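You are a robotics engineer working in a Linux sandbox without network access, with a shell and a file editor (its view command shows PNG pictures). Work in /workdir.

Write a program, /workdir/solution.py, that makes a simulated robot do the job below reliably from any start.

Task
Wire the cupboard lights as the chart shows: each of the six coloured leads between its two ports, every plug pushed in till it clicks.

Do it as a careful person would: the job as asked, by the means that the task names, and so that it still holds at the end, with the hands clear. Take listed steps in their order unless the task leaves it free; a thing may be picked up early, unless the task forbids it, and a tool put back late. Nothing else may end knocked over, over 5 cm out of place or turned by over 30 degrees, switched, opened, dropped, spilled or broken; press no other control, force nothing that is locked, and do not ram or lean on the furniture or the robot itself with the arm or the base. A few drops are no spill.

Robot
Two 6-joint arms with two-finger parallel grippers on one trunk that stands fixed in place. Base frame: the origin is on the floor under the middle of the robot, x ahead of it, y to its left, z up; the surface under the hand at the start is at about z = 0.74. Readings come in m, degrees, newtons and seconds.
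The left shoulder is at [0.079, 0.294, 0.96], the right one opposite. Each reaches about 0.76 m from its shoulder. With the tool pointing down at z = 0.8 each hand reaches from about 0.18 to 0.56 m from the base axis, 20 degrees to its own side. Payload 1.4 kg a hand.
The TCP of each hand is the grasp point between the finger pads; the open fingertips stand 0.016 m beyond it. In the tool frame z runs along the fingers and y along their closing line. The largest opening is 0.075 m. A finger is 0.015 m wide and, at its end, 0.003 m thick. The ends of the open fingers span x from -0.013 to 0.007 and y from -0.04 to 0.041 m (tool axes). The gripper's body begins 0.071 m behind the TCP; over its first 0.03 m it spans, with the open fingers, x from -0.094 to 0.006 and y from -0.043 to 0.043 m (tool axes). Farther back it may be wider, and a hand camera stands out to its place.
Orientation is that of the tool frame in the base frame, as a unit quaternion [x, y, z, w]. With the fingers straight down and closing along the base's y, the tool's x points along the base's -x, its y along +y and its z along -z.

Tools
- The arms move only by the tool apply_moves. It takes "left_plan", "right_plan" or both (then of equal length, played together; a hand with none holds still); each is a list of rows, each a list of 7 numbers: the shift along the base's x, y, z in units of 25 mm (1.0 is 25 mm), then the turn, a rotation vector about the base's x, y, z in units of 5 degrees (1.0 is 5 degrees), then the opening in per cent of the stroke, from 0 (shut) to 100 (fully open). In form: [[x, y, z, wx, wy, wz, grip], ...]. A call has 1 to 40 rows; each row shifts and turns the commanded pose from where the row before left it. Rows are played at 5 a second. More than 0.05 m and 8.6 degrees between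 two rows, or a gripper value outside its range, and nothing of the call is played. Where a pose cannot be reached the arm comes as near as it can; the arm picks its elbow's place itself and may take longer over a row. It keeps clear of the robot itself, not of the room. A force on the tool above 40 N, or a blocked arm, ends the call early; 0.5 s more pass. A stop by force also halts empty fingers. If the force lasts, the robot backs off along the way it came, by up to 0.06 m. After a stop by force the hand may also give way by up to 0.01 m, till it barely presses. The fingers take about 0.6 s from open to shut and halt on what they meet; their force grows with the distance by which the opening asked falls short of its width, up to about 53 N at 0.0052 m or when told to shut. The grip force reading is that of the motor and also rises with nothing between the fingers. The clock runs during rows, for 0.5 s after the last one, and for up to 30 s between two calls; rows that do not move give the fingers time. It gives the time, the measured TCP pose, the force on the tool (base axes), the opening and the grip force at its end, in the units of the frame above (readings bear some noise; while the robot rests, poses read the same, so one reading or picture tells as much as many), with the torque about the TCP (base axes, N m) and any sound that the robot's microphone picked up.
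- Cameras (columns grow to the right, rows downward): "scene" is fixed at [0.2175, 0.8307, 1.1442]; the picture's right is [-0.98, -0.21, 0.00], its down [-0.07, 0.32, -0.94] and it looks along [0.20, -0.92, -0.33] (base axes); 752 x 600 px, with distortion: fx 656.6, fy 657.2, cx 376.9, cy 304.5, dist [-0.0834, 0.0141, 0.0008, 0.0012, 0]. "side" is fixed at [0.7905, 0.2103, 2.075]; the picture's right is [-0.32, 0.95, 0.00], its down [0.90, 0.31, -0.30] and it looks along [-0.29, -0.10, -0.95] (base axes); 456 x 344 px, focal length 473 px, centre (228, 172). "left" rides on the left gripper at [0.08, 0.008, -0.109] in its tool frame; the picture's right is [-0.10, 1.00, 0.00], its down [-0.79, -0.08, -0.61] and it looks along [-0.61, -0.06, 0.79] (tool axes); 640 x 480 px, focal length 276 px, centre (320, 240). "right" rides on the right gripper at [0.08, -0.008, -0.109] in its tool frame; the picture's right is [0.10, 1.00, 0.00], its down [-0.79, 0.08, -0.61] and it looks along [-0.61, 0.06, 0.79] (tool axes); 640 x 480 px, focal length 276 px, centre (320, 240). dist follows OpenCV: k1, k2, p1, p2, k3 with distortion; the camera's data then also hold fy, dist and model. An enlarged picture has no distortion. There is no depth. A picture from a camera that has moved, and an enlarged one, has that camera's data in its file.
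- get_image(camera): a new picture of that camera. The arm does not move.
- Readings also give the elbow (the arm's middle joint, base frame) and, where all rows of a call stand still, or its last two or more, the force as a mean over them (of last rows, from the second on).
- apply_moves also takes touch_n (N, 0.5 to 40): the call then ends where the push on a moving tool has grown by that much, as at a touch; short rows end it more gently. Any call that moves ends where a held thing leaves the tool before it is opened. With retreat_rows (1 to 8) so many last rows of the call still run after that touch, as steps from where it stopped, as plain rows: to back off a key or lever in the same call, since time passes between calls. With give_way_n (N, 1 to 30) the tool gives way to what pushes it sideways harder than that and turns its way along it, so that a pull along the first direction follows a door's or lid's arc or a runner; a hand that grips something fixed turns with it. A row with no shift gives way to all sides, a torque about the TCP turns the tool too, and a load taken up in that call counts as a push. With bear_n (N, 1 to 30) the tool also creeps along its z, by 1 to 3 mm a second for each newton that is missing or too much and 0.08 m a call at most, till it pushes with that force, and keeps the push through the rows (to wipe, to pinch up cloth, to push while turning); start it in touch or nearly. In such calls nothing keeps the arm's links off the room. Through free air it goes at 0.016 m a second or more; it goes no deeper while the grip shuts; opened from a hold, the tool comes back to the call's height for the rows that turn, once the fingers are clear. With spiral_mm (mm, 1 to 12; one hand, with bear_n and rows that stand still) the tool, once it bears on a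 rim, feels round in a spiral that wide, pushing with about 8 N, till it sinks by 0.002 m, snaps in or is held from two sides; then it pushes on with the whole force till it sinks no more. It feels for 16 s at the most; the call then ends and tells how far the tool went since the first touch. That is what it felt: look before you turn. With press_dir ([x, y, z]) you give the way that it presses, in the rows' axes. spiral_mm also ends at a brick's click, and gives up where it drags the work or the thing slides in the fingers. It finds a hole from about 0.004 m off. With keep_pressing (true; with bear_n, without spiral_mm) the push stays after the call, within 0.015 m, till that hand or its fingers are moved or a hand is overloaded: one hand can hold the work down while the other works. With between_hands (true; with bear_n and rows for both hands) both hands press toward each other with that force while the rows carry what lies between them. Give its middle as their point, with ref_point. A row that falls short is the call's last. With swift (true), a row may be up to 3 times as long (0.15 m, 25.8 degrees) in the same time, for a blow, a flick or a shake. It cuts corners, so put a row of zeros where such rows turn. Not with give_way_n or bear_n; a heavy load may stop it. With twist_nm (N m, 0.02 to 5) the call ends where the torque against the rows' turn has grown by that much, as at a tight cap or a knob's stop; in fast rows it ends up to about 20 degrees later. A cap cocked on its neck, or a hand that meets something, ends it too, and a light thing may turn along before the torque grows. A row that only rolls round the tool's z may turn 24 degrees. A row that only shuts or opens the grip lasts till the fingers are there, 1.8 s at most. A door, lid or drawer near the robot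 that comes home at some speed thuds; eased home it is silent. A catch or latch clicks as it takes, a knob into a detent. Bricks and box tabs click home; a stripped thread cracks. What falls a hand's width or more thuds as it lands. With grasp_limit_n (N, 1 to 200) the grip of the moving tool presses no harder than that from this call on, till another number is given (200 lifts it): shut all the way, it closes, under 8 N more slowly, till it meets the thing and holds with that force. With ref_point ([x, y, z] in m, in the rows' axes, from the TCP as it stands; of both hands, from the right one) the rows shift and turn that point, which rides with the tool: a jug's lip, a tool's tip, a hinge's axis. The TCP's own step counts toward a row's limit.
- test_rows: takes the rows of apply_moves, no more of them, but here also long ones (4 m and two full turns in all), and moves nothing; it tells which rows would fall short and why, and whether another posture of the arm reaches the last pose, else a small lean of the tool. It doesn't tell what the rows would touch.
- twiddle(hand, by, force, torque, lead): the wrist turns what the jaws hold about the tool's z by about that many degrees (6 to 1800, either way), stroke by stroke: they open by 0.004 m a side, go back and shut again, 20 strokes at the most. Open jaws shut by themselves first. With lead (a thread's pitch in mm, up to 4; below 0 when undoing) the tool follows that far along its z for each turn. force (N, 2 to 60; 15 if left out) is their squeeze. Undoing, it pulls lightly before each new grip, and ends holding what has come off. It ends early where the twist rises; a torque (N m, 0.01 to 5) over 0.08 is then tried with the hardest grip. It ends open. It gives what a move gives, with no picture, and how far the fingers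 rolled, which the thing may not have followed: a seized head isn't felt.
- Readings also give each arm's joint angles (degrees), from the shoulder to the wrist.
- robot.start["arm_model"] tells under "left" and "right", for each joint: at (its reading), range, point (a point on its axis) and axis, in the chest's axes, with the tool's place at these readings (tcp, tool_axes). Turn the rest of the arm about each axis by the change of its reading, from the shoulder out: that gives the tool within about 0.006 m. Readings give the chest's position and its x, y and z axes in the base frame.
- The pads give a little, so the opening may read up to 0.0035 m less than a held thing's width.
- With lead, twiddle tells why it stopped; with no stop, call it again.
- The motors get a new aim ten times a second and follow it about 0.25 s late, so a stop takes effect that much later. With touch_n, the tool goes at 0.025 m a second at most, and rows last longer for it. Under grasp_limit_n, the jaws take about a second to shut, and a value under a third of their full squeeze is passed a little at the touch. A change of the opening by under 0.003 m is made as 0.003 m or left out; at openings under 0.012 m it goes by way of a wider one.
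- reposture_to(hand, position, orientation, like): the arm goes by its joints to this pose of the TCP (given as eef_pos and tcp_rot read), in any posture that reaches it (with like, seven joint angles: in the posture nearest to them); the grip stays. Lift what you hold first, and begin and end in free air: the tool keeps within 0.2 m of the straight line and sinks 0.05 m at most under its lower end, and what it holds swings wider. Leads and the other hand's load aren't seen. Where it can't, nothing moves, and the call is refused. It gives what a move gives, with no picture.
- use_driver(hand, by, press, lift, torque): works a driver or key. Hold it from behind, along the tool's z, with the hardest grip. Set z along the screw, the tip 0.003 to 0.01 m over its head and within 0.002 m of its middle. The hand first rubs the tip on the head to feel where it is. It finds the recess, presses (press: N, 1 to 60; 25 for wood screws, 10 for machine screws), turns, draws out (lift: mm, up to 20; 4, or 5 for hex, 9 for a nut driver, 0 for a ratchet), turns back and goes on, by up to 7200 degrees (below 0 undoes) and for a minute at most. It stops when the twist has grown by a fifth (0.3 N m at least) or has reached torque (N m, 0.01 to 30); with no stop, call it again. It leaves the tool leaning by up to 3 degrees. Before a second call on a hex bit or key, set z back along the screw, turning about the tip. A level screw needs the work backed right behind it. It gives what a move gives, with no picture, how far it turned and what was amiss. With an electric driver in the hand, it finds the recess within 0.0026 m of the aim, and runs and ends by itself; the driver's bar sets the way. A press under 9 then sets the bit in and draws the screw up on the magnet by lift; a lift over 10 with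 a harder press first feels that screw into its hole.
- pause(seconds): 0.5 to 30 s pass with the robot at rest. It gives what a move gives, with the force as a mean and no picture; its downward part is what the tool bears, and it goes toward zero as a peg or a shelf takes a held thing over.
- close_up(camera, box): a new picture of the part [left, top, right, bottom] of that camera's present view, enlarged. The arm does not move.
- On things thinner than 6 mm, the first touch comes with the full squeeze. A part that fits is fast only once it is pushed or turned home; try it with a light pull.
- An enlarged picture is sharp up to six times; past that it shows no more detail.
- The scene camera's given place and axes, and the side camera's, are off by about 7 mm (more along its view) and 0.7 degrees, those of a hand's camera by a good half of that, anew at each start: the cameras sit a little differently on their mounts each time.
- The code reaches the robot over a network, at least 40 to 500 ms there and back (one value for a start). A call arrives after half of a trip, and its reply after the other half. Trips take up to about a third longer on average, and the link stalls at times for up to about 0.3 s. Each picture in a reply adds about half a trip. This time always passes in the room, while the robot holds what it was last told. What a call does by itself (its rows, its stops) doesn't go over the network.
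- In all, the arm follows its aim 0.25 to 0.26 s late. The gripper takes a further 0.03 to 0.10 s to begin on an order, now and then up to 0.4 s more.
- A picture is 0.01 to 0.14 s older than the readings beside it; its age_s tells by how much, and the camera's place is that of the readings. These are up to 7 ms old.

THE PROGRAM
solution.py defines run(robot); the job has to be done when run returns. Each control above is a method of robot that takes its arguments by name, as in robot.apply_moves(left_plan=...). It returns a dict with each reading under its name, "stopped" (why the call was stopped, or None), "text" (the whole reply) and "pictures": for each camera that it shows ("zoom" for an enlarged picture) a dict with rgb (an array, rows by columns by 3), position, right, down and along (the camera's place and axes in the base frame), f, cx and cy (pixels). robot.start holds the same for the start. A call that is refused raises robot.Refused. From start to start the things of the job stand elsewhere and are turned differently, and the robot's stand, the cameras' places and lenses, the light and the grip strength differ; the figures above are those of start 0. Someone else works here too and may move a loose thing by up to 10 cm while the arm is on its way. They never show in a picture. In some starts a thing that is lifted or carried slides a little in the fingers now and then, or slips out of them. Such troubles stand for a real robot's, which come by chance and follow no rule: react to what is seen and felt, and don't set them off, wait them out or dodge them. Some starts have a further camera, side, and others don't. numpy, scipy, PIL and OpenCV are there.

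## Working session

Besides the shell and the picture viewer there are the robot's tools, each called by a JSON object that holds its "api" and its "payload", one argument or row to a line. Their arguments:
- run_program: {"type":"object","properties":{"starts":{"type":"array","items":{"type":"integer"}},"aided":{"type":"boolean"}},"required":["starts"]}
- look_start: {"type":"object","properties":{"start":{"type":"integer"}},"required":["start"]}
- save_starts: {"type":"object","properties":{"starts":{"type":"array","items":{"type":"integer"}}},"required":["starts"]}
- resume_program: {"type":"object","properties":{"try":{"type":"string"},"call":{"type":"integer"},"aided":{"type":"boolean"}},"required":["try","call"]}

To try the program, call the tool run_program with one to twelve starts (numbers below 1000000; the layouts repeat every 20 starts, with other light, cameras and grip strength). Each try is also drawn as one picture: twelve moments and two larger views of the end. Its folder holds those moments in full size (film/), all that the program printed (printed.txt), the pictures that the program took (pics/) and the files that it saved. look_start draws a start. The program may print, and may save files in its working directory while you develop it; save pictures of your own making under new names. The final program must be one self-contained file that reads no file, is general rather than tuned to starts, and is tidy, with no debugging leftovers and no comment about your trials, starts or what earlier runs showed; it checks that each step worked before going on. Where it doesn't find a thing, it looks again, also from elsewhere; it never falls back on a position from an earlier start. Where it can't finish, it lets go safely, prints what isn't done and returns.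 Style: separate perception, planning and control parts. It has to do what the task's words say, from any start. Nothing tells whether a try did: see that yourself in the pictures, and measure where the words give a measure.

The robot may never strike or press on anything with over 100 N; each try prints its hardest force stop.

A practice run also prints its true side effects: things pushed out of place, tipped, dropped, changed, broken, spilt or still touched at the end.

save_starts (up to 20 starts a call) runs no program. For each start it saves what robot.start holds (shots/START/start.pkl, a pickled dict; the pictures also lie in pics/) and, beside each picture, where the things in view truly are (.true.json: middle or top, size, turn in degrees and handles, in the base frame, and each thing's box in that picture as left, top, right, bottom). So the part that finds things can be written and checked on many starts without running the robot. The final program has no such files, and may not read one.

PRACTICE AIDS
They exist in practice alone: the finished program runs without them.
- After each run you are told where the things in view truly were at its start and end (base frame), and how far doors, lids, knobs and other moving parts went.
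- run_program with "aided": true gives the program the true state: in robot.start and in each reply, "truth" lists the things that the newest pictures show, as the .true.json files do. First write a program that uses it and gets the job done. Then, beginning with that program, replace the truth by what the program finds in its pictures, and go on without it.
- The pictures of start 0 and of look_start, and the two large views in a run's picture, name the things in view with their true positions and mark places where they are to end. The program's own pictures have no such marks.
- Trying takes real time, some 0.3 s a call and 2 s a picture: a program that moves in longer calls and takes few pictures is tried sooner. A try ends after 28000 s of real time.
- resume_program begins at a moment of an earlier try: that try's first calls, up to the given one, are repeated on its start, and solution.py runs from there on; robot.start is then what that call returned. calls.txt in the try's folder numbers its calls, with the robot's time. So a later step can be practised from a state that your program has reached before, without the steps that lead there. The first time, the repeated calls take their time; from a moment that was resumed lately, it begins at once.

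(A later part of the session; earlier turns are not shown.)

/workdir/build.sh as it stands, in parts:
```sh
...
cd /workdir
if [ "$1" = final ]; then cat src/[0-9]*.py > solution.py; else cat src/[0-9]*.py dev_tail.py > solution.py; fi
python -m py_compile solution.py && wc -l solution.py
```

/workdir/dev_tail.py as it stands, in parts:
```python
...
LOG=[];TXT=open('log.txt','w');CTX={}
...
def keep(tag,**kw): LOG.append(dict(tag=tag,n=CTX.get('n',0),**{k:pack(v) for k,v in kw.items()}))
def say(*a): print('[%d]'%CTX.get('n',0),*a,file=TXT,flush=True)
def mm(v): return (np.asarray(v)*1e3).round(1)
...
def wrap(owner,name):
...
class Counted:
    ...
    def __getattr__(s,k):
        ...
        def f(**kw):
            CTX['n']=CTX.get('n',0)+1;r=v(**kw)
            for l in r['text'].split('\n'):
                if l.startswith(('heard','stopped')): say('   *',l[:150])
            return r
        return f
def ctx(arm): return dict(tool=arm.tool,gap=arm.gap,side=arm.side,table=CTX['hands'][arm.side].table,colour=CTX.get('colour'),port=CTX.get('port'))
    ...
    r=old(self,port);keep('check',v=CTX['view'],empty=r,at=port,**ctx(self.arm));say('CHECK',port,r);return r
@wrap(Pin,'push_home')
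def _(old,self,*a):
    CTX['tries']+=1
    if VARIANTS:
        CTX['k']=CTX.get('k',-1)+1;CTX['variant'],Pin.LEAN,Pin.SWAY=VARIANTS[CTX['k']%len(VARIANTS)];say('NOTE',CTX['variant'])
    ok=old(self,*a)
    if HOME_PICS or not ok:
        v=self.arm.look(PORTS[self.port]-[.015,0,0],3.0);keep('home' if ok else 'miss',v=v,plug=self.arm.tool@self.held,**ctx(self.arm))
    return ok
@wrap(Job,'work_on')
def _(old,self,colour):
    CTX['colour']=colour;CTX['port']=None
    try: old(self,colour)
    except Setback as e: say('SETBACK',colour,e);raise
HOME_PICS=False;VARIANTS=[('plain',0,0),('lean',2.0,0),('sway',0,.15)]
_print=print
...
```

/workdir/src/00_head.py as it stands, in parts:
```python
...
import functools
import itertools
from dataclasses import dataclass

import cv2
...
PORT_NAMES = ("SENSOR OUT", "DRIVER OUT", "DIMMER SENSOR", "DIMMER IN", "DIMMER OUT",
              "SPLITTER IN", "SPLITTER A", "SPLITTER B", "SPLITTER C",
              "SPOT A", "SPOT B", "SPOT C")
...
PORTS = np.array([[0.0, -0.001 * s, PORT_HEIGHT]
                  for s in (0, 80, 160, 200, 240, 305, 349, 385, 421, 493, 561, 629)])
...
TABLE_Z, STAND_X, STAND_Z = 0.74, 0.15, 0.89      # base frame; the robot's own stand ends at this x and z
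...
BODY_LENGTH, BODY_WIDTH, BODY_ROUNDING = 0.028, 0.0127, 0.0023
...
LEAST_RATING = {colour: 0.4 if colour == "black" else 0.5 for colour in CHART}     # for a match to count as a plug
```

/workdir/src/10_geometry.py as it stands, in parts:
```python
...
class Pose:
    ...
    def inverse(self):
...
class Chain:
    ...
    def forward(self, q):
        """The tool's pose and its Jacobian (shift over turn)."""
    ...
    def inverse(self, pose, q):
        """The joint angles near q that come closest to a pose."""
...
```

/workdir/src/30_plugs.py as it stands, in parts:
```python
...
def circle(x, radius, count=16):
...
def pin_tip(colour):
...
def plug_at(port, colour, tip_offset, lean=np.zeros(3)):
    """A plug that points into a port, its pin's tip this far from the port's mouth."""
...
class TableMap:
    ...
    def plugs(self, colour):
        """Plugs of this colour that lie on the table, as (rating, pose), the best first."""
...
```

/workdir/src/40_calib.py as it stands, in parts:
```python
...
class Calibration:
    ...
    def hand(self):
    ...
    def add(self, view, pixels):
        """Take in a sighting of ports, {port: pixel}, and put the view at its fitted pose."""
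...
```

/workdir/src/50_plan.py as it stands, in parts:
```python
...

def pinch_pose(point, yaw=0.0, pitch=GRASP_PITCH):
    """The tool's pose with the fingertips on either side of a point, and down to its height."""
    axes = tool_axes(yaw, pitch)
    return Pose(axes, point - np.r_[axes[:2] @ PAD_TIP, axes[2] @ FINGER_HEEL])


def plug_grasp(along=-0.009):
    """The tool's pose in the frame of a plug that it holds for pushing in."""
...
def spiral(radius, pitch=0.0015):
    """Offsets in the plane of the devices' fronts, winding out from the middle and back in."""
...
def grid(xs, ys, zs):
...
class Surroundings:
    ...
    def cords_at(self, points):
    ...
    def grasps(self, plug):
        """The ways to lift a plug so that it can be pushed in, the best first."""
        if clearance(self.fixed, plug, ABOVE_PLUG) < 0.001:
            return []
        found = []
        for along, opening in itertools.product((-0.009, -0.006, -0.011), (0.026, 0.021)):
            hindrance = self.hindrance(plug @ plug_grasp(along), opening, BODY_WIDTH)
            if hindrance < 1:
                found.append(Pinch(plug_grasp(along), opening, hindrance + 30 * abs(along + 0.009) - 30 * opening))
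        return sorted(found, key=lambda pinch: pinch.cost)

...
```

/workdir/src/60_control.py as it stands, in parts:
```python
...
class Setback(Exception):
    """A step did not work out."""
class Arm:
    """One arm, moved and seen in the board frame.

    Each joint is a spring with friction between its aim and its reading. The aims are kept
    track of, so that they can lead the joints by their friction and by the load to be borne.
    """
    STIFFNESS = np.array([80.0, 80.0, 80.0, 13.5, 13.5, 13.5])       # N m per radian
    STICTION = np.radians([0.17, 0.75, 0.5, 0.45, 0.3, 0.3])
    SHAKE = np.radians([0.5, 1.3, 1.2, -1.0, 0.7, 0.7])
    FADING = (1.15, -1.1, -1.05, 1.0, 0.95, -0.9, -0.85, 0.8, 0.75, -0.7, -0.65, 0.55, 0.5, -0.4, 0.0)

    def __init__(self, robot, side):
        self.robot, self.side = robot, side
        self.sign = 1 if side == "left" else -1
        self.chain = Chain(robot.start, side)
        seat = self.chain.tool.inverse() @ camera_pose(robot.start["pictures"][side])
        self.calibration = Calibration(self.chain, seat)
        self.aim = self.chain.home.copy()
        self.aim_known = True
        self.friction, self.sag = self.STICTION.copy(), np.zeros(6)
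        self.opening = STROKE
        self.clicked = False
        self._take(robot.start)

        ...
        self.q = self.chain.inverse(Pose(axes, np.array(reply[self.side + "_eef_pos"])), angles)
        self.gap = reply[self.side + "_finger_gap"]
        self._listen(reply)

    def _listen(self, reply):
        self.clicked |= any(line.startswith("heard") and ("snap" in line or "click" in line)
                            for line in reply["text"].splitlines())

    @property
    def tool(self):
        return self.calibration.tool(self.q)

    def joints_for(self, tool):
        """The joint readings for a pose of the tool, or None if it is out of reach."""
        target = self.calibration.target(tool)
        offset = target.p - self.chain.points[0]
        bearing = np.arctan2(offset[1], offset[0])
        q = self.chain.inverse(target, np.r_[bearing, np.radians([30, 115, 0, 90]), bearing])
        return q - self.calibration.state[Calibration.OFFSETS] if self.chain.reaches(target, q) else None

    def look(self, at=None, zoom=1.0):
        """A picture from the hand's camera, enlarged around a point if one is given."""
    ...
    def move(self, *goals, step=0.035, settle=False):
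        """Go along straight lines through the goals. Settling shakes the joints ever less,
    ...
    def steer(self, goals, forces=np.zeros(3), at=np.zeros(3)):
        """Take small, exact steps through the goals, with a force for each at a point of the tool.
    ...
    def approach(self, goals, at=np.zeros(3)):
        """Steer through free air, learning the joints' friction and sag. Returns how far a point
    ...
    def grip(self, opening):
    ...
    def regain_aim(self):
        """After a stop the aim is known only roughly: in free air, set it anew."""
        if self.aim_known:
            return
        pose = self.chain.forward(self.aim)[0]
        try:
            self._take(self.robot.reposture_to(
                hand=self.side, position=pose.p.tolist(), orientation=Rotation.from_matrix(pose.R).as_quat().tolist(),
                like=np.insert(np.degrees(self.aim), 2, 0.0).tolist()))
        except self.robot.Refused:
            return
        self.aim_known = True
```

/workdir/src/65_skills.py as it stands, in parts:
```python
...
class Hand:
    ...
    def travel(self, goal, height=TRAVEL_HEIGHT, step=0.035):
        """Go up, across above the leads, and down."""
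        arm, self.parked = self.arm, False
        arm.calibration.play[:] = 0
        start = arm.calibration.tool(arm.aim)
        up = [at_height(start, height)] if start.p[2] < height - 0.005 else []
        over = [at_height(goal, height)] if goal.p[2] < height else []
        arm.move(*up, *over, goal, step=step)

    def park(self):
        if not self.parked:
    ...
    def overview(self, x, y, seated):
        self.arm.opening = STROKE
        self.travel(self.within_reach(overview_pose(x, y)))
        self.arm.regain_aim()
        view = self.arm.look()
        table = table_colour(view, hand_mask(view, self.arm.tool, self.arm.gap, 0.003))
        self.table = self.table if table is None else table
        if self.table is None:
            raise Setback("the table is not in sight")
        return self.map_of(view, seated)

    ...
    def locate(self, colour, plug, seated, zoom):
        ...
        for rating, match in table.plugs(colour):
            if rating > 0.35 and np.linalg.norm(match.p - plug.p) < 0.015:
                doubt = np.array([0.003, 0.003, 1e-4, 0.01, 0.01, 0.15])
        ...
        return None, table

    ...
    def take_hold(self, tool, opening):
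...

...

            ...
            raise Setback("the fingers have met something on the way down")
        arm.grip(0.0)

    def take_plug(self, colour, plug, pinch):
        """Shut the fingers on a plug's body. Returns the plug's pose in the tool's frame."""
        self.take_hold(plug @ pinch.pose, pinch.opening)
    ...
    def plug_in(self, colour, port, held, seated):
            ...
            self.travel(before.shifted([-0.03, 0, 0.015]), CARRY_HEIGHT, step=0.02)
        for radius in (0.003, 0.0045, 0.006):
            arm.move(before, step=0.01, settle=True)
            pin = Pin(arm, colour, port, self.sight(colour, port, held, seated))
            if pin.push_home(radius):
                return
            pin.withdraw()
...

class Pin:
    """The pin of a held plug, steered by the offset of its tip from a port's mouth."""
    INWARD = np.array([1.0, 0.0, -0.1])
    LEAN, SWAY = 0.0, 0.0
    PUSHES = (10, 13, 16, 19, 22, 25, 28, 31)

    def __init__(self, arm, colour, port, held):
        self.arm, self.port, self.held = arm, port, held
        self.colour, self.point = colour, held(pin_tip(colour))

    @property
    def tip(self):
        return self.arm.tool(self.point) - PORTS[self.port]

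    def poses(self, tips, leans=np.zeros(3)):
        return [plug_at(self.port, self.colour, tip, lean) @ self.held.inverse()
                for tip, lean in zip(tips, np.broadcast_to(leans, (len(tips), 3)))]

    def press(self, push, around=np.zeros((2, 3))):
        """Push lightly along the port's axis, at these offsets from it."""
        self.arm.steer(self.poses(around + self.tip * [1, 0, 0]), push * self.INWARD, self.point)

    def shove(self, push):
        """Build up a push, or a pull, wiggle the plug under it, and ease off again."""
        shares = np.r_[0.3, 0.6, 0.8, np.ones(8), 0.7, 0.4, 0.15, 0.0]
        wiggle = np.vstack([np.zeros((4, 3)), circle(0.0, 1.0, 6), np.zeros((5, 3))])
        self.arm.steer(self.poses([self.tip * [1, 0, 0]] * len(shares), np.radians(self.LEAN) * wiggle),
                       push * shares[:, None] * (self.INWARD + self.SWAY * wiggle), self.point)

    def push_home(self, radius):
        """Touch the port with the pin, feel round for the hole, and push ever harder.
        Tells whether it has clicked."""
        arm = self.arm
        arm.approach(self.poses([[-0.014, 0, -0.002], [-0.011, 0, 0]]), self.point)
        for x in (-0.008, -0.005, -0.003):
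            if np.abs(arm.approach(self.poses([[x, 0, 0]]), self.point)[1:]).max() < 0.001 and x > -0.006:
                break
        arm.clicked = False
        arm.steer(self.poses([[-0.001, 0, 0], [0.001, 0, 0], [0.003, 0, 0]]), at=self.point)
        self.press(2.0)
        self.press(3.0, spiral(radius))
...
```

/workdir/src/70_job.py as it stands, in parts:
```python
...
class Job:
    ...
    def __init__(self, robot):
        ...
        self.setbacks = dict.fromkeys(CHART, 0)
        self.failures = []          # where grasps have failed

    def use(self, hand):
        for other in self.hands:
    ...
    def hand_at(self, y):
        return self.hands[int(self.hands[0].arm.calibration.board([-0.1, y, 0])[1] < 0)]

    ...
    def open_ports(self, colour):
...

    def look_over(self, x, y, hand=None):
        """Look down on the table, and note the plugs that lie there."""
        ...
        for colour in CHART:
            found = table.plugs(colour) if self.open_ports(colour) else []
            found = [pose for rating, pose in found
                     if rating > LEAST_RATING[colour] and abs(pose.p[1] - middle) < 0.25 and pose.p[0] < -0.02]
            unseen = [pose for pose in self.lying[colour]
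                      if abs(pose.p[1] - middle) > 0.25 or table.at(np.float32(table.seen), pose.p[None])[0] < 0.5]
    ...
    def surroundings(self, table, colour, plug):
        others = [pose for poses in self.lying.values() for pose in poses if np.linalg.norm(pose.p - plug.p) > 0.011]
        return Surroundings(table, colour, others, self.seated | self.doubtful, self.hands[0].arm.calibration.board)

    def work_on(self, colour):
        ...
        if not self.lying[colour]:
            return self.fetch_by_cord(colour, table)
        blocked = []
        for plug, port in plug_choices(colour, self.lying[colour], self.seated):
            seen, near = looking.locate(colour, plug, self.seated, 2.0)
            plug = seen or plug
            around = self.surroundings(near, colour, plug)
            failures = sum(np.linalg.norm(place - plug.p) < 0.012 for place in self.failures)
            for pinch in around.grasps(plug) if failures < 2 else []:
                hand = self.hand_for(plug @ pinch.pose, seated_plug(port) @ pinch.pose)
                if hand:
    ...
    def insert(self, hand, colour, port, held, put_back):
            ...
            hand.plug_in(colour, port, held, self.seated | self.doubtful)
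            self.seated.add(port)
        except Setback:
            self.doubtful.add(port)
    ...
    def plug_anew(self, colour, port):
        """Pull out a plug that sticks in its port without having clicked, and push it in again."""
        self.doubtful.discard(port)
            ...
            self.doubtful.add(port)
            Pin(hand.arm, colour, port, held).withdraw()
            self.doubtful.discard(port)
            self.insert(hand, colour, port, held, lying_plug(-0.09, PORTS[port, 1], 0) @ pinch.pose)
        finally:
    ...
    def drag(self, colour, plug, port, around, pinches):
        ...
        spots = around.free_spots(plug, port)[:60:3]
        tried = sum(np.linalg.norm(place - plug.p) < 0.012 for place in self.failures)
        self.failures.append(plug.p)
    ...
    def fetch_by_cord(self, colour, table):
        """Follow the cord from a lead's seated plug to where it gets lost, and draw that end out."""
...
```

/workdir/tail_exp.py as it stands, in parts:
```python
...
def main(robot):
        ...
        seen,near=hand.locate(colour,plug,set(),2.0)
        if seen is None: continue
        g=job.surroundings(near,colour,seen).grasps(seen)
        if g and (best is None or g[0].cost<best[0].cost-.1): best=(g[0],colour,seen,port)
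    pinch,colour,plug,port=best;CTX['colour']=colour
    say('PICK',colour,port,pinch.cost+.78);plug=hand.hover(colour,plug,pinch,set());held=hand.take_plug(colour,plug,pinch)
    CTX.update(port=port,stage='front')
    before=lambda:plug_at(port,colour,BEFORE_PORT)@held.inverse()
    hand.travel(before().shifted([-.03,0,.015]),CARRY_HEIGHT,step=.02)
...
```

```bash
cd /workdir && cp -r src src_old_0130 && python - <<'E'
import re
def sub(path,a,b):
    s=open(path).read();assert s.count(a)==1,(path,a,s.count(a));open(path,'w').write(s.replace(a,b))
C='src/60_control.py';S='src/65_skills.py';J='src/70_job.py';P='src/50_plan.py'
sub(C,'''        self.clicked |= any(line.startswith("heard") and ("snap" in line or "click" in line)
                            for line in reply["text"].splitlines())
''','''        """A plug snaps as it goes home, and pops as it comes out."""
        heard = " ".join(line for line in reply["text"].splitlines() if line.startswith("heard"))
        for sound in re.findall("snap|click|pop", heard):
            self.clicked = sound != "pop"
''')
sub('src/00_head.py','import itertools\n','import itertools\nimport re\n')
sub(C,'''        """After a stop the aim is known only roughly: in free air, set it anew."""
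        if self.aim_known:
            return
        pose = self.chain.forward(self.aim)[0]
''','''        """After a stop, or rows that fell short, the aim is known only roughly: in free air, set it anew."""
        pose = self.chain.forward(self.aim)[0]
        if self.aim_known and np.linalg.norm(self.chain.forward(self.q)[0].p - pose.p) < self.MOST_LAG:
            return
''')
sub(C,'''        except self.robot.Refused:
            return
        self.aim_known = True
''','''            self.aim_known = True
        except self.robot.Refused:
            self.aim, self.aim_known = self.q.copy(), False
''')
sub(C,'''-0.4, 0.0)
''','''-0.4, 0.0)
    MOST_LAG = 0.016        # of the tool behind its aim, in free air
''')
sub(S,'''        arm.move(*up, *over, goal, step=step)
''','''        arm.move(*up, *over, goal, step=step)
        arm.regain_aim()
''')
sub(S,'''        self.arm.regain_aim()
        view = self.arm.look()
''','''        view = self.arm.look()
''')
sub(S,'rating > 0.35 and np.linalg.norm(match.p - plug.p) < 0.015','rating > 0.4 and np.linalg.norm(match.p - plug.p) < 0.02')
sub(S,'''        for radius in (0.003, 0.0045, 0.006):
            arm.move(before, step=0.01, settle=True)
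''','''        for radius in (0.004, 0.005, 0.006):
            arm.move(before, step=0.01, settle=True)
            if np.linalg.norm(arm.tool.p - before.p) > 0.013:
                raise Setback(f"something holds the {colour} lead back")
''')
s=open(S).read();i=s.index('class Pin:')
s=s[:i]+'''class Pin:
    """The pin of a held plug, steered by the offset of its tip from a port's mouth."""
    INWARD = np.array([1.0, 0.0, -0.1])
    WIGGLE, TURNS = np.radians(2.0), 1
    PUSHES = (12, 16, 20, 24, 28)       # newtons

    def __init__(self, arm, colour, port, held):
        self.arm, self.port, self.held = arm, port, held
        self.colour, self.point = colour, held(pin_tip(colour))

    @property
    def tip(self):
        return self.arm.tool(self.point) - PORTS[self.port]

    def poses(self, tips, leans=np.zeros(3)):
        return [plug_at(self.port, self.colour, tip, lean) @ self.held.inverse()
                for tip, lean in zip(tips, np.broadcast_to(leans, (len(tips), 3)))]

    def press(self, push, around=np.zeros((2, 3))):
        """Push lightly along the port's axis, at these offsets from it."""
        self.arm.steer(self.poses(around + self.tip * [1, 0, 0]), push * self.INWARD, self.point)

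    def shove(self, push):
        """Build up a push, or a pull, wiggle the plug under it, and ease off again."""
        shares = np.r_[0.3, 0.6, 0.8, np.ones(2 + 6 * self.TURNS), 0.7, 0.4, 0.15, 0.0]
        leans = self.WIGGLE * np.vstack([np.zeros((4, 3)), *[circle(0.0, 1.0, 6)] * self.TURNS, np.zeros((5, 3))])
        self.arm.steer(self.poses([self.tip * [1, 0, 0]] * len(shares), leans),
                       push * shares[:, None] * self.INWARD, self.point)

    def feel_for_hole(self, radius):
        """Touch the port with the pin and feel round. Returns how far in the tip is once it has
        surely left the rim."""
        arm = self.arm
        arm.approach(self.poses([[-0.014, 0, -0.002], [-0.011, 0, 0]]), self.point)
        for x in (-0.008, -0.005, -0.003):
            if np.abs(arm.approach(self.poses([[x, 0, 0]]), self.point)[1:]).max() < 0.001 and x > -0.006:
                break
        arm.steer(self.poses([[-0.001, 0, 0], [0.001, 0, 0], [0.003, 0, 0]]), at=self.point)
        self.press(2.0)
        touch = self.tip[0]
        self.press(3.0, spiral(radius))
        return min(0.0015, touch + 0.004)

    def push_home(self, inside=-np.inf):
        """Push ever harder, unless the tip stays short of this depth. Tells whether it has clicked."""
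        for push in self.PUSHES:
            try:
                self.shove(push)
            except Setback:
                if not self.arm.clicked:
                    raise
            if self.arm.clicked or (push >= 16 and self.tip[0] < inside):
                break
        return self.arm.clicked

    def withdraw(self):
        """Pull the pin out of the port, as gently as will do."""
        for pull in (0, 3, 6, 10, 14, 18, 23):
            if pull < 8:
                self.arm.steer(self.poses([[-0.009, 0, 0]] * 2), -pull * self.INWARD, self.point)
            else:
                self.shove(-pull)
            if self.tip[0] < -0.004:
                return
        raise Setback(f"the {self.colour} plug sticks in {PORT_NAMES[self.port]}")
'''
open(S,'w').write(s)
sub(S,'''            if pin.push_home(radius):
''','''            if pin.push_home(pin.feel_for_hole(radius)):
''')
sub(S,'''        arm.grip(0.0)

''','''        arm.grip(0.0)
        arm.clicked = False

''')
# job
sub(J,'''        self.failures = []          # where grasps have failed
''','''        self.failures = []          # where grasps have failed
        self.phantoms = []          # where a close look has shown no plug
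''')
sub(J,'''            found = table.plugs(colour) if self.open_ports(colour) else []
            found = [pose for rating, pose in found
                     if rating > LEAST_RATING[colour] and abs(pose.p[1] - middle) < 0.25 and pose.p[0] < -0.02]
''','''            matches = table.plugs(colour) if self.open_ports(colour) else []
            rated = [(rating - 0.15 * count_near(self.phantoms, pose), pose) for rating, pose in matches
                     if abs(pose.p[1] - middle) < 0.25 and pose.p[0] < -0.02 and self.board(pose.p)[0] > STAND_X + 0.05]
            found = [pose for rating, pose in sorted(rated, key=lambda match: -match[0]) if rating > LEAST_RATING[colour]]
''')
sub(J,'''    def use(self, hand):''','''    @property
    def board(self):
        """The board frame in the base frame, as the arm that is calibrated first finds it."""
        return self.hands[1].arm.calibration.board

    def use(self, hand):''')
sub(J,'self.hands[int(self.hands[0].arm.calibration.board([-0.1, y, 0])[1] < 0)]','self.hands[int(self.board([-0.1, y, 0])[1] < 0)]')
sub(J,'self.seated | self.doubtful, self.hands[0].arm.calibration.board)','self.seated | self.doubtful, self.board)')
sub(J,'''            return self.fetch_by_cord(colour, table)
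''','''            self.phantoms.clear()
            return self.fetch_by_cord(colour, table)
''')
sub(J,'''            plug = seen or plug
            around = self.surroundings(near, colour, plug)
            failures = sum(np.linalg.norm(place - plug.p) < 0.012 for place in self.failures)
            for pinch in around.grasps(plug) if failures < 2 else []:
''','''            if seen is None:
                self.phantoms.append(plug.p)
            plug = seen or plug
            around = self.surroundings(near, colour, plug)
            failures = count_near(self.failures, plug) + 2 * (seen is None)
            for pinch in around.grasps(plug) if failures < 2 else []:
''')
sub(J,'tried = sum(np.linalg.norm(place - plug.p) < 0.012 for place in self.failures)','tried = count_near(self.failures, plug)')
sub(J,'''        """Pull out a plug that sticks in its port without having clicked, and push it in again."""''','''        """Take a new hold of a plug that sticks in its port without having clicked, and push it
        home; if need be, pull it out first."""''')
sub(J,'''            Pin(hand.arm, colour, port, held).withdraw()
            self.doubtful.discard(port)
''','''            pin = Pin(hand.arm, colour, port, held)
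            if pin.push_home():
                return self.note_seated(port)
            pin.withdraw()
            self.doubtful.discard(port)
''')
sub(J,'''            self.seated.add(port)
        except''','''            self.note_seated(port)
        except''')
sub(J,'''    def look_over(self''','''    def note_seated(self, port):
        self.seated.add(port)
        self.doubtful.discard(port)

    def look_over(self''')
sub(P,'''def pinch_pose(''','''def count_near(places, plug):
    return sum(np.linalg.norm(place - plug.p) < 0.012 for place in places)


def pinch_pose(''')
sub(P,'''        found = []
        for along, opening in itertools.product((-0.009, -0.006, -0.011), (0.026, 0.021)):
            hindrance = self.hindrance(plug @ plug_grasp(along), opening, BODY_WIDTH)
''','''        found = []
        for along, opening in itertools.product((-0.009, -0.006, -0.011), (0.026, 0.021)):
            top = plug(grid(along + np.arange(-0.01, 0.0041, 0.002), np.arange(-0.005, 0.0051, 0.002), BODY_WIDTH / 2))
            hindrance = max(self.hindrance(plug @ plug_grasp(along), opening, BODY_WIDTH), 1.8 * self.cords_at(top).max())
''')
# dev tail
D='dev_tail.py'
sub(D,'''                if l.startswith(('heard','stopped')): say('   *',l[:150])
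''','''                if l.startswith(('heard','stopped')): say('   *',l[:150])
                elif not l.startswith(('time','left_','right_','chest')) and (key:=k+re.sub(r'[-0-9.]+','#',l)[:60]) not in SEEN: SEEN.add(key);say('TEXT',k,l[:300])
''')
sub(D,"LOG=[];","SEEN=set();LOG=[];")
s=open(D).read();i=s.index("@wrap(Pin,'push_home')");j=s.index("@wrap(Job,'work_on')")
s=s[:i]+'''@wrap(Pin,'push_home')
def _(old,self,*a):
    CTX['tries']=CTX.get('tries',0)+1
    if VARIANTS:
        CTX['k']=CTX.get('k',-1)+1;CTX['variant'],Pin.WIGGLE,Pin.TURNS=VARIANTS[CTX['k']%len(VARIANTS)];say('NOTE',CTX['variant'])
    ok=old(self,*a)
    if HOME_PICS or not ok:
        v=self.arm.look(PORTS[self.port]-[.015,0,0],3.0);keep('home' if ok else 'miss',v=v,plug=self.arm.tool@self.held,**ctx(self.arm))
    return ok
@wrap(Arm,'regain_aim')
def _(old,self):
    n=CTX.get('n');lag=np.linalg.norm(self.chain.forward(self.q)[0].p-self.chain.forward(self.aim)[0].p);old(self)
    if CTX.get('n')!=n: say('NOTE regain',mm(lag),self.aim_known)
'''+s[j:]
s=s.replace("VARIANTS=[('plain',0,0),('lean',2.0,0),('sway',0,.15)]","VARIANTS=[('a',.035,1),('b',.06,1),('c',.035,2)]")
open(D,'w').write(s)
E
./build.sh; cat t_plan.py
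```

```text
1738 solution.py
from dev import *
L=load(sys.argv[1]);ims=[]
for e in L:
    if e['tag']!='over' or e['n'] not in map(int,sys.argv[2:]): continue
    v=mkview(e['v']);tool=Pose(*e['tool']);seated=e['seated']
    hid=hand_mask(v,tool,e['gap'],0.003)|plug_mask(v,[seated_plug(p) for p in seated],0.003*v.f/0.3)
    T=TableMap(v,hid,e['table']);im,f=topview(v);im=bright(im)
    ly={c:[p for r,p in T.plugs(c) if r>LEAST_RATING[c] and p.p[0]<-.02 and abs(p.p[1]-v.pose.p[1])<.25][:sum(k not in seated for k in CHART[c])] for c in CHART}
    for c in CHART:
        for plug in ly[c]:
            t=time.time()
            A=Surroundings(T,c,[p for l in ly.values() for p in l if p is not plug],seated,Pose(np.eye(3),np.array([.54,.33,.74])))
            g=A.grasps(plug);t1=time.time()
            print(e['n'],c,plug.p,round(plug.yaw),[(round(p.pose(PAD_TIP)[0]*1e3),p.opening,round(p.cost+30*p.opening,2)) for p in g[:2]],len(g),'%.2f'%(t1-t))
            if not g:
                cord=T.cord(c,plug,.16);H=A.holds(plug,cord,True);t2=time.time();S=A.free_spots(plug,[k for k in CHART[c] if k not in seated][0]);t3=time.time()
                print('   holds',len(H),[((p.pose(PAD_TIP)*1e3).round(),round(p.cost,2)) for p in H[:4]],'%.2f %.2f'%(t2-t1,t3-t2),'spots',[(s.p.round(3),round(s.yaw)) for s in S[:3]])
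                for h in H[:3]:
                    paths=[(s,A.drag_path(plug,h,s)) for s in S[:60:3]];ok=[(s,p) for s,p in paths if p];print('     ok',len(ok))
                    if ok:
                        s,p=ok[0];pts=[(plug@h.pose)(PAD_TIP)]+[k(PAD_TIP) for k in p]
                        cv2.polylines(im,[np.array([f(k) for k in pts])],False,(255,255,255),1);cv2.circle(im,f(pts[0]),3,(255,255,255),1);break
    ims.append(im)
cv2.imwrite('v/m.png',np.vstack(ims))
```

{"api": "run_program", "payload": {
  "starts": [1,2,4,7,9,10,12,13,14,15]
}}

```text
start 1: the program ran to its end; ended at 875 s after 407 calls; force stops 0; side effects: none; picture: runs/017_start1/film.png
truly, at the start (base frame, m): red lead middle [0.369, 0.331, 0.743]; red plug middle [0.47, 0.384, 0.746], turned -78.0 degrees; red plug middle [0.483, 0.326, 0.746], turned -78.0 degrees; black lead middle [0.345, 0.207, 0.743]; black plug middle [0.461, 0.21, 0.746], turned -104.0 degrees; black plug middle [0.447, 0.152, 0.746], turned -104.0 degrees; blue lead middle [0.341, 0.072, 0.743]; blue plug middle [0.451, 0.102, 0.746], turned -90.0 degrees; blue plug middle [0.45, 0.042, 0.746], turned -90.0 degrees; yellow lead middle [0.302, -0.022, 0.744]; yellow plug middle [0.413, 0.01, 0.746], turned -88.0 degrees; yellow plug middle [0.411, -0.049, 0.747], turned -89.0 degrees; green lead middle [0.375, -0.092, 0.743]; green plug middle [0.482, -0.117, 0.746], turned -119.0 degrees; green plug middle [0.46, -0.173, 0.746], turned -120.0 degrees; purple lead middle [0.321, -0.256, 0.743]
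truly, at the end (base frame, m): red lead middle [0.465, 0.157, 0.765]; red plug middle [0.525, 0.254, 0.776], turned -88.0 degrees; red plug middle [0.526, 0.135, 0.776], turned -90.0 degrees; black lead middle [0.428, 0.236, 0.758]; black plug middle [0.528, 0.335, 0.776], turned -90.0 degrees; black plug middle [0.528, 0.175, 0.776], turned -89.0 degrees; blue lead middle [0.418, 0.06, 0.759]; blue plug middle [0.526, 0.095, 0.776], turned -90.0 degrees; blue plug middle [0.526, 0.03, 0.776], turned -90.0 degrees; yellow lead middle [0.424, -0.13, 0.759]; yellow plug middle [0.525, -0.05, 0.776], turned -90.0 degrees; yellow plug middle [0.525, -0.226, 0.776], turned -91.0 degrees; green lead middle [0.421, -0.088, 0.758]; green plug middle [0.526, -0.014, 0.776], turned -90.0 degrees; green plug middle [0.526, -0.158, 0.776], turned -90.0 degrees; purple lead middle [0.429, -0.19, 0.761]
All twelve plugs have clicked into their ports.

start 2: the program ran to its end; ended at 915 s after 420 calls; force stops 0; side effects: none; picture: runs/017_start2/film.png
truly, at the start (base frame, m): red lead middle [0.257, 0.316, 0.743]; red plug middle [0.371, 0.319, 0.746], turned -104.0 degrees; red plug middle [0.356, 0.261, 0.746], turned -104.0 degrees; black lead middle [0.304, 0.141, 0.743]; black plug middle [0.419, 0.156, 0.746], turned -98.0 degrees; black plug middle [0.411, 0.096, 0.746], turned -98.0 degrees; blue lead middle [0.297, 0.038, 0.743]; blue plug middle [0.411, 0.042, 0.746], turned -104.0 degrees; blue plug middle [0.397, -0.016, 0.746], turned -104.0 degrees; yellow lead middle [0.312, -0.115, 0.743]; yellow plug middle [0.414, -0.063, 0.746], turned -78.0 degrees; yellow plug middle [0.426, -0.122, 0.746], turned -78.0 degrees;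 green lead middle [0.241, -0.234, 0.743]; green plug middle [0.334, -0.168, 0.746], turned -70.0 degrees; green plug middle [0.355, -0.224, 0.746], turned -70.0 degrees; purple lead middle [0.283, -0.364, 0.743]
truly, at the end (base frame, m): red lead middle [0.369, 0.148, 0.758]; red plug middle [0.476, 0.205, 0.776], turned -90.0 degrees; red plug middle [0.476, 0.085, 0.776], turned -91.0 degrees; black lead middle [0.373, 0.204, 0.76]; black plug middle [0.478, 0.285, 0.776], turned -90.0 degrees; black plug middle [0.478, 0.125, 0.776], turned -90.0 degrees; blue lead middle [0.368, 0.014, 0.759]; blue plug middle [0.476, 0.045, 0.776], turned -90.0 degrees; blue plug middle [0.476, -0.02, 0.776], turned -90.0 degrees; yellow lead middle [0.374, -0.187, 0.759]; yellow plug middle [0.475, -0.1, 0.776], turned -90.0 degrees; yellow plug middle [0.476, -0.276, 0.776], turned -91.0 degrees; green lead middle [0.371, -0.136, 0.758]; green plug middle [0.476, -0.064, 0.776], turned -90.0 degrees; green plug middle [0.475, -0.208, 0.776], turned -91.0 degrees; purple lead middle [0.379, -0.24, 0.761]
All twelve plugs have clicked into their ports.

start 4: the program ran to its end; ended at 927 s after 482 calls; force stops 0; side effects: none; picture: runs/017_start4/film.png
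truly, at the start (base frame, m): red lead middle [0.322, 0.227, 0.744]; red plug middle [0.423, 0.28, 0.746], turned -77.0 degrees; red plug middle [0.436, 0.222, 0.747], turned -79.0 degrees; black lead middle [0.328, 0.176, 0.744]; black plug middle [0.443, 0.149, 0.746], turned -117.0 degrees; black plug middle [0.412, 0.097, 0.746], turned -118.0 degrees; blue lead middle [0.325, -0.046, 0.743]; blue plug middle [0.41, 0.031, 0.746], turned -63.0 degrees; blue plug middle [0.436, -0.023, 0.746], turned -65.0 degrees; yellow lead middle [0.257, -0.154, 0.743]; yellow plug middle [0.369, -0.136, 0.746], turned -94.0 degrees; yellow plug middle [0.365, -0.183, 0.746], turned -93.0 degrees; green lead middle [0.297, -0.232, 0.743]; green plug middle [0.41, -0.243, 0.746], turned -111.0 degrees; green plug middle [0.389, -0.299, 0.746], turned -111.0 degrees; purple lead middle [0.256, -0.373, 0.743]
truly, at the end (base frame, m): red lead middle [0.407, 0.057, 0.765]; red plug middle [0.475, 0.154, 0.776], turned -87.0 degrees; red plug middle [0.476, 0.035, 0.776], turned -90.0 degrees; black lead middle [0.381, 0.131, 0.757]; black plug middle [0.477, 0.235, 0.776], turned -90.0 degrees; black plug middle [0.478, 0.075, 0.776], turned -89.0 degrees; blue lead middle [0.367, -0.04, 0.76]; blue plug middle [0.476, -0.005, 0.776], turned -90.0 degrees; blue plug middle [0.476, -0.07, 0.776], turned -90.0 degrees; yellow lead middle [0.375, -0.227, 0.761]; yellow plug middle [0.476, -0.15, 0.776], turned -90.0 degrees; yellow plug middle [0.476, -0.326, 0.776], turned -91.0 degrees; green lead middle [0.373, -0.199, 0.76]; green plug middle [0.476, -0.114, 0.776], turned -89.0 degrees; green plug middle [0.476, -0.258, 0.776], turned -90.0 degrees; purple lead middle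 [0.378, -0.29, 0.763]
All twelve plugs have clicked into their ports.

start 7: the program ran to its end; ended at 791 s after 406 calls; force stops 0; side effects: none; picture: runs/017_start7/film.png
truly, at the start (base frame, m): red lead middle [0.323, 0.313, 0.743]; red plug middle [0.435, 0.294, 0.746], turned -115.0 degrees; red plug middle [0.41, 0.239, 0.746], turned -115.0 degrees; black lead middle [0.303, 0.158, 0.743]; black plug middle [0.418, 0.171, 0.746], turned -99.0 degrees; black plug middle [0.409, 0.112, 0.746], turned -99.0 degrees; blue lead middle [0.289, 0.007, 0.743]; blue plug middle [0.395, 0.05, 0.746], turned -83.0 degrees; blue plug middle [0.401, -0.009, 0.746], turned -83.0 degrees; yellow lead middle [0.308, -0.14, 0.746]; yellow plug middle [0.396, -0.074, 0.746], turned -63.0 degrees; yellow plug middle [0.424, -0.127, 0.746], turned -62.0 degrees; green lead middle [0.243, -0.158, 0.743]; green plug middle [0.356, -0.172, 0.746], turned -113.0 degrees; green plug middle [0.333, -0.228, 0.746], turned -113.0 degrees; purple lead middle [0.301, -0.258, 0.743]
truly, at the end (base frame, m): red lead middle [0.371, 0.159, 0.759]; red plug middle [0.476, 0.205, 0.776], turned -90.0 degrees; red plug middle [0.476, 0.085, 0.776], turned -91.0 degrees; black lead middle [0.376, 0.19, 0.759]; black plug middle [0.478, 0.285, 0.776], turned -90.0 degrees; black plug middle [0.478, 0.125, 0.776], turned -90.0 degrees; blue lead middle [0.368, 0.011, 0.759]; blue plug middle [0.476, 0.045, 0.776], turned -91.0 degrees; blue plug middle [0.476, -0.02, 0.776], turned -90.0 degrees; yellow lead middle [0.378, -0.169, 0.76]; yellow plug middle [0.476, -0.1, 0.776], turned -90.0 degrees; yellow plug middle [0.475, -0.275, 0.776], turned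 -92.0 degrees; green lead middle [0.372, -0.144, 0.759]; green plug middle [0.476, -0.064, 0.776], turned -89.0 degrees; green plug middle [0.476, -0.208, 0.776], turned -90.0 degrees; purple lead middle [0.379, -0.242, 0.761]
All twelve plugs have clicked into their ports.

start 9: the program ran to its end; ended at 945 s after 457 calls; force stops 0; side effects: none; picture: runs/017_start9/film.png
truly, at the start (base frame, m): red lead middle [0.283, 0.174, 0.743]; red plug middle [0.387, 0.22, 0.746], turned -82.0 degrees; red plug middle [0.396, 0.161, 0.746], turned -82.0 degrees; black lead middle [0.362, 0.083, 0.743]; black plug middle [0.474, 0.115, 0.746], turned -89.0 degrees; black plug middle [0.474, 0.055, 0.746], turned -89.0 degrees; blue lead middle [0.356, -0.018, 0.743]; blue plug middle [0.47, -0.01, 0.746], turned -101.0 degrees; blue plug middle [0.458, -0.069, 0.746], turned -101.0 degrees; yellow lead middle [0.326, -0.121, 0.743]; yellow plug middle [0.439, -0.137, 0.746], turned -113.0 degrees; yellow plug middle [0.415, -0.192, 0.746], turned -113.0 degrees; green lead middle [0.292, -0.299, 0.744]; green plug middle [0.395, -0.249, 0.746], turned -80.0 degrees; green plug middle [0.405, -0.31, 0.747], turned -79.0 degrees; purple lead middle [0.382, -0.34, 0.743]
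truly, at the end (base frame, m): red lead middle [0.419, 0.097, 0.758]; red plug middle [0.526, 0.155, 0.776], turned -90.0 degrees; red plug middle [0.526, 0.035, 0.776], turned -91.0 degrees; black lead middle [0.422, 0.151, 0.76]; black plug middle [0.527, 0.235, 0.776], turned -90.0 degrees; black plug middle [0.528, 0.075, 0.776], turned -90.0 degrees; blue lead middle [0.417, -0.038, 0.759]; blue plug middle [0.526, -0.005, 0.776], turned -90.0 degrees; blue plug middle [0.525, -0.07, 0.776], turned -90.0 degrees; yellow lead middle [0.424, -0.235, 0.761]; yellow plug middle [0.525, -0.15, 0.777], turned -90.0 degrees; yellow plug middle [0.524, -0.326, 0.776], turned -91.0 degrees; green lead middle [0.424, -0.183, 0.755]; green plug middle [0.525, -0.114, 0.775], turned -91.0 degrees; green plug middle [0.525, -0.258, 0.776], turned -90.0 degrees; purple lead middle [0.429, -0.288, 0.757]
All twelve plugs have clicked into their ports.

start 10: the program ran to its end; ended at 787 s after 401 calls; force stops 0; side effects: none; picture: runs/017_start10/film.png
truly, at the start (base frame, m): red lead middle [0.249, 0.357, 0.743]; red plug middle [0.363, 0.351, 0.746], turned -108.0 degrees; red plug middle [0.344, 0.294, 0.746], turned -108.0 degrees; black lead middle [0.295, 0.156, 0.743]; black plug middle [0.381, 0.236, 0.746], turned -60.0 degrees; black plug middle [0.407, 0.183, 0.746], turned -62.0 degrees; blue lead middle [0.321, 0.066, 0.743]; blue plug middle [0.419, 0.126, 0.746], turned -73.0 degrees; blue plug middle [0.434, 0.07, 0.746], turned -73.0 degrees; yellow lead middle [0.24, -0.079, 0.745]; yellow plug middle [0.319, 0.004, 0.746], turned -58.0 degrees; yellow plug middle [0.35, -0.047, 0.746], turned -59.0 degrees;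 green lead middle [0.245, -0.138, 0.743]; green plug middle [0.357, -0.119, 0.746], turned -95.0 degrees; green plug middle [0.351, -0.179, 0.746], turned -95.0 degrees; purple lead middle [0.338, -0.293, 0.743]
truly, at the end (base frame, m): red lead middle [0.37, 0.21, 0.76]; red plug middle [0.475, 0.256, 0.776], turned -92.0 degrees; red plug middle [0.474, 0.135, 0.776], turned -91.0 degrees; black lead middle [0.372, 0.254, 0.758]; black plug middle [0.477, 0.335, 0.776], turned -90.0 degrees; black plug middle [0.477, 0.175, 0.776], turned -90.0 degrees; blue lead middle [0.368, 0.061, 0.759]; blue plug middle [0.476, 0.095, 0.776], turned -90.0 degrees; blue plug middle [0.476, 0.03, 0.776], turned -90.0 degrees; yellow lead middle [0.378, -0.12, 0.759]; yellow plug middle [0.474, -0.049, 0.775], turned -92.0 degrees; yellow plug middle [0.476, -0.226, 0.776], turned -91.0 degrees; green lead middle [0.371, -0.092, 0.758]; green plug middle [0.476, -0.014, 0.776], turned -89.0 degrees; green plug middle [0.474, -0.158, 0.776], turned -91.0 degrees; purple lead middle [0.379, -0.19, 0.76]
All twelve plugs have clicked into their ports.

start 12: the program ran to its end; ended at 851 s after 411 calls; force stops 0; side effects: none; picture: runs/017_start12/film.png
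truly, at the start (base frame, m): red lead middle [0.364, 0.238, 0.743]; red plug middle [0.461, 0.299, 0.746], turned -73.0 degrees; red plug middle [0.478, 0.241, 0.746], turned -73.0 degrees; black lead middle [0.34, 0.127, 0.744]; black plug middle [0.448, 0.181, 0.746], turned -77.0 degrees; black plug middle [0.45, 0.125, 0.747], turned -74.0 degrees; blue lead middle [0.373, 0.061, 0.744]; blue plug middle [0.477, 0.079, 0.746], turned -101.0 degrees; blue plug middle [0.488, 0.018, 0.746], turned -98.0 degrees; yellow lead middle [0.337, -0.121, 0.743]; yellow plug middle [0.44, -0.074, 0.746], turned -80.0 degrees; yellow plug middle [0.45, -0.133, 0.746], turned -80.0 degrees; green lead middle [0.263, -0.139, 0.744]; green plug middle [0.375, -0.163, 0.746], turned -117.0 degrees; green plug middle [0.345, -0.216, 0.747], turned -118.0 degrees; purple lead middle [0.329, -0.262, 0.743]
truly, at the end (base frame, m): red lead middle [0.419, 0.153, 0.759]; red plug middle [0.524, 0.205, 0.776], turned -90.0 degrees; red plug middle [0.525, 0.085, 0.776], turned -91.0 degrees; black lead middle [0.428, 0.185, 0.759]; black plug middle [0.528, 0.285, 0.776], turned -90.0 degrees; black plug middle [0.528, 0.125, 0.776], turned -90.0 degrees; blue lead middle [0.418, 0.018, 0.76]; blue plug middle [0.525, 0.045, 0.777], turned -91.0 degrees; blue plug middle [0.526, -0.02, 0.776], turned -90.0 degrees; yellow lead middle [0.336, -0.093, 0.743]; yellow plug middle [0.436, -0.057, 0.746], turned -81.0 degrees; yellow plug middle [0.446, -0.071, 0.746], turned -69.0 degrees; green lead middle [0.421, -0.136, 0.759]; green plug middle [0.526, -0.064, 0.776], turned -90.0 degrees; green plug middle [0.525, -0.208, 0.776], turned -90.0 degrees; purple lead middle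 [0.431, -0.247, 0.759]
Not done: the yellow lead is not plugged into SPLITTER B.
Not done: the yellow lead is not plugged into SPOT B.

start 13: the program ran to its end; ended at 1015 s after 463 calls; force stops 0; side effects: none; picture: runs/017_start13/film.png
truly, at the start (base frame, m): red lead middle [0.294, 0.243, 0.743]; red plug middle [0.395, 0.296, 0.746], turned -78.0 degrees; red plug middle [0.408, 0.237, 0.746], turned -78.0 degrees; black lead middle [0.327, 0.112, 0.744]; black plug middle [0.423, 0.172, 0.746], turned -70.0 degrees; black plug middle [0.44, 0.134, 0.746], turned -67.0 degrees; blue lead middle [0.338, 0.053, 0.744]; blue plug middle [0.456, 0.052, 0.746], turned -100.0 degrees; blue plug middle [0.433, -0.002, 0.746], turned -104.0 degrees; yellow lead middle [0.324, -0.029, 0.743]; yellow plug middle [0.436, -0.051, 0.746], turned -116.0 degrees; yellow plug middle [0.409, -0.105, 0.746], turned -116.0 degrees; green lead middle [0.339, -0.251, 0.745]; green plug middle [0.422, -0.159, 0.746], turned -52.0 degrees; green plug middle [0.439, -0.222, 0.746], turned -52.0 degrees; purple lead middle [0.286, -0.259, 0.744]
truly, at the end (base frame, m): red lead middle [0.419, 0.146, 0.759]; red plug middle [0.525, 0.205, 0.776], turned -90.0 degrees; red plug middle [0.526, 0.085, 0.776], turned -90.0 degrees; black lead middle [0.426, 0.193, 0.76]; black plug middle [0.528, 0.285, 0.776], turned -90.0 degrees; black plug middle [0.528, 0.125, 0.776], turned -90.0 degrees; blue lead middle [0.438, 0.059, 0.761]; blue plug middle [0.526, 0.045, 0.776], turned -90.0 degrees; blue plug middle [0.526, -0.02, 0.776], turned -91.0 degrees; yellow lead middle [0.431, -0.204, 0.761]; yellow plug middle [0.525, -0.1, 0.775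], turned -90.0 degrees; yellow plug middle [0.525, -0.276, 0.775], turned -90.0 degrees; green lead middle [0.429, -0.154, 0.758]; green plug middle [0.526, -0.064, 0.776], turned -89.0 degrees; green plug middle [0.526, -0.208, 0.776], turned -90.0 degrees; purple lead middle [0.444, -0.237, 0.763]
All twelve plugs have clicked into their ports.

start 14: the program ran to its end; ended at 858 s after 448 calls; force stops 0; side effects: none; picture: runs/017_start14/film.png
truly, at the start (base frame, m): red lead middle [0.315, 0.404, 0.743]; red plug middle [0.427, 0.428, 0.746], turned -93.0 degrees; red plug middle [0.423, 0.368, 0.746], turned -93.0 degrees; black lead middle [0.299, 0.243, 0.743]; black plug middle [0.408, 0.283, 0.746], turned -85.0 degrees; black plug middle [0.414, 0.223, 0.746], turned -85.0 degrees; blue lead middle [0.313, 0.154, 0.743]; blue plug middle [0.427, 0.156, 0.746], turned -104.0 degrees; blue plug middle [0.412, 0.098, 0.746], turned -104.0 degrees; yellow lead middle [0.297, 0.0, 0.743]; yellow plug middle [0.409, 0.013, 0.746], turned -98.0 degrees; yellow plug middle [0.402, -0.046, 0.746], turned -99.0 degrees; green lead middle [0.274, -0.076, 0.743]; green plug middle [0.386, -0.099, 0.746], turned -117.0 degrees; green plug middle [0.358, -0.152, 0.746], turned -118.0 degrees; purple lead middle [0.288, -0.264, 0.743]
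truly, at the end (base frame, m): red lead middle [0.413, 0.204, 0.764]; red plug middle [0.475, 0.304, 0.776], turned -88.0 degrees; red plug middle [0.476, 0.185, 0.776], turned -90.0 degrees; black lead middle [0.381, 0.282, 0.757]; black plug middle [0.478, 0.385, 0.776], turned -90.0 degrees; black plug middle [0.478, 0.225, 0.776], turned -89.0 degrees; blue lead middle [0.368, 0.11, 0.76]; blue plug middle [0.476, 0.145, 0.776], turned -90.0 degrees; blue plug middle [0.476, 0.08, 0.776], turned -90.0 degrees; yellow lead middle [0.375, -0.088, 0.759]; yellow plug middle [0.476, 0.0, 0.776], turned -90.0 degrees; yellow plug middle [0.476, -0.176, 0.776], turned -90.0 degrees; green lead middle [0.371, -0.037, 0.757]; green plug middle [0.474, 0.036, 0.775], turned -90.0 degrees; green plug middle [0.476, -0.108, 0.776], turned -90.0 degrees; purple lead middle [0.379, -0.14, 0.76]
All twelve plugs have clicked into their ports.

start 15: the program ran to its end; ended at 788 s after 403 calls; force stops 0; side effects: none; picture: runs/017_start15/film.png
truly, at the start (base frame, m): red lead middle [0.321, 0.253, 0.743]; red plug middle [0.408, 0.327, 0.746], turned -65.0 degrees; red plug middle [0.433, 0.272, 0.746], turned -65.0 degrees; black lead middle [0.271, 0.113, 0.743]; black plug middle [0.363, 0.183, 0.746], turned -68.0 degrees; black plug middle [0.386, 0.128, 0.746], turned -68.0 degrees; blue lead middle [0.323, 0.035, 0.743]; blue plug middle [0.435, 0.054, 0.746], turned -96.0 degrees; blue plug middle [0.429, -0.005, 0.746], turned -96.0 degrees; yellow lead middle [0.248, -0.067, 0.743]; yellow plug middle [0.358, -0.038, 0.746], turned -90.0 degrees; yellow plug middle [0.357, -0.098, 0.746], turned -90.0 degrees; green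 lead middle [0.287, -0.263, 0.743]; green plug middle [0.371, -0.186, 0.746], turned -63.0 degrees; green plug middle [0.399, -0.24, 0.746], turned -63.0 degrees; purple lead middle [0.285, -0.348, 0.743]
truly, at the end (base frame, m): red lead middle [0.428, 0.113, 0.761]; red plug middle [0.476, 0.204, 0.776], turned -88.0 degrees; red plug middle [0.474, 0.085, 0.777], turned -90.0 degrees; black lead middle [0.38, 0.184, 0.755]; black plug middle [0.477, 0.285, 0.776], turned -89.0 degrees; black plug middle [0.478, 0.125, 0.776], turned -89.0 degrees; blue lead middle [0.368, 0.01, 0.759]; blue plug middle [0.476, 0.045, 0.776], turned -90.0 degrees; blue plug middle [0.475, -0.02, 0.776], turned -90.0 degrees; yellow lead middle [0.374, -0.175, 0.759]; yellow plug middle [0.474, -0.1, 0.775], turned -91.0 degrees; yellow plug middle [0.475, -0.275, 0.775], turned -92.0 degrees; green lead middle [0.373, -0.149, 0.759]; green plug middle [0.475, -0.065, 0.776], turned -88.0 degrees; green plug middle [0.476, -0.208, 0.776], turned -90.0 degrees; purple lead middle [0.378, -0.24, 0.762]
All twelve plugs have clicked into their ports.
```

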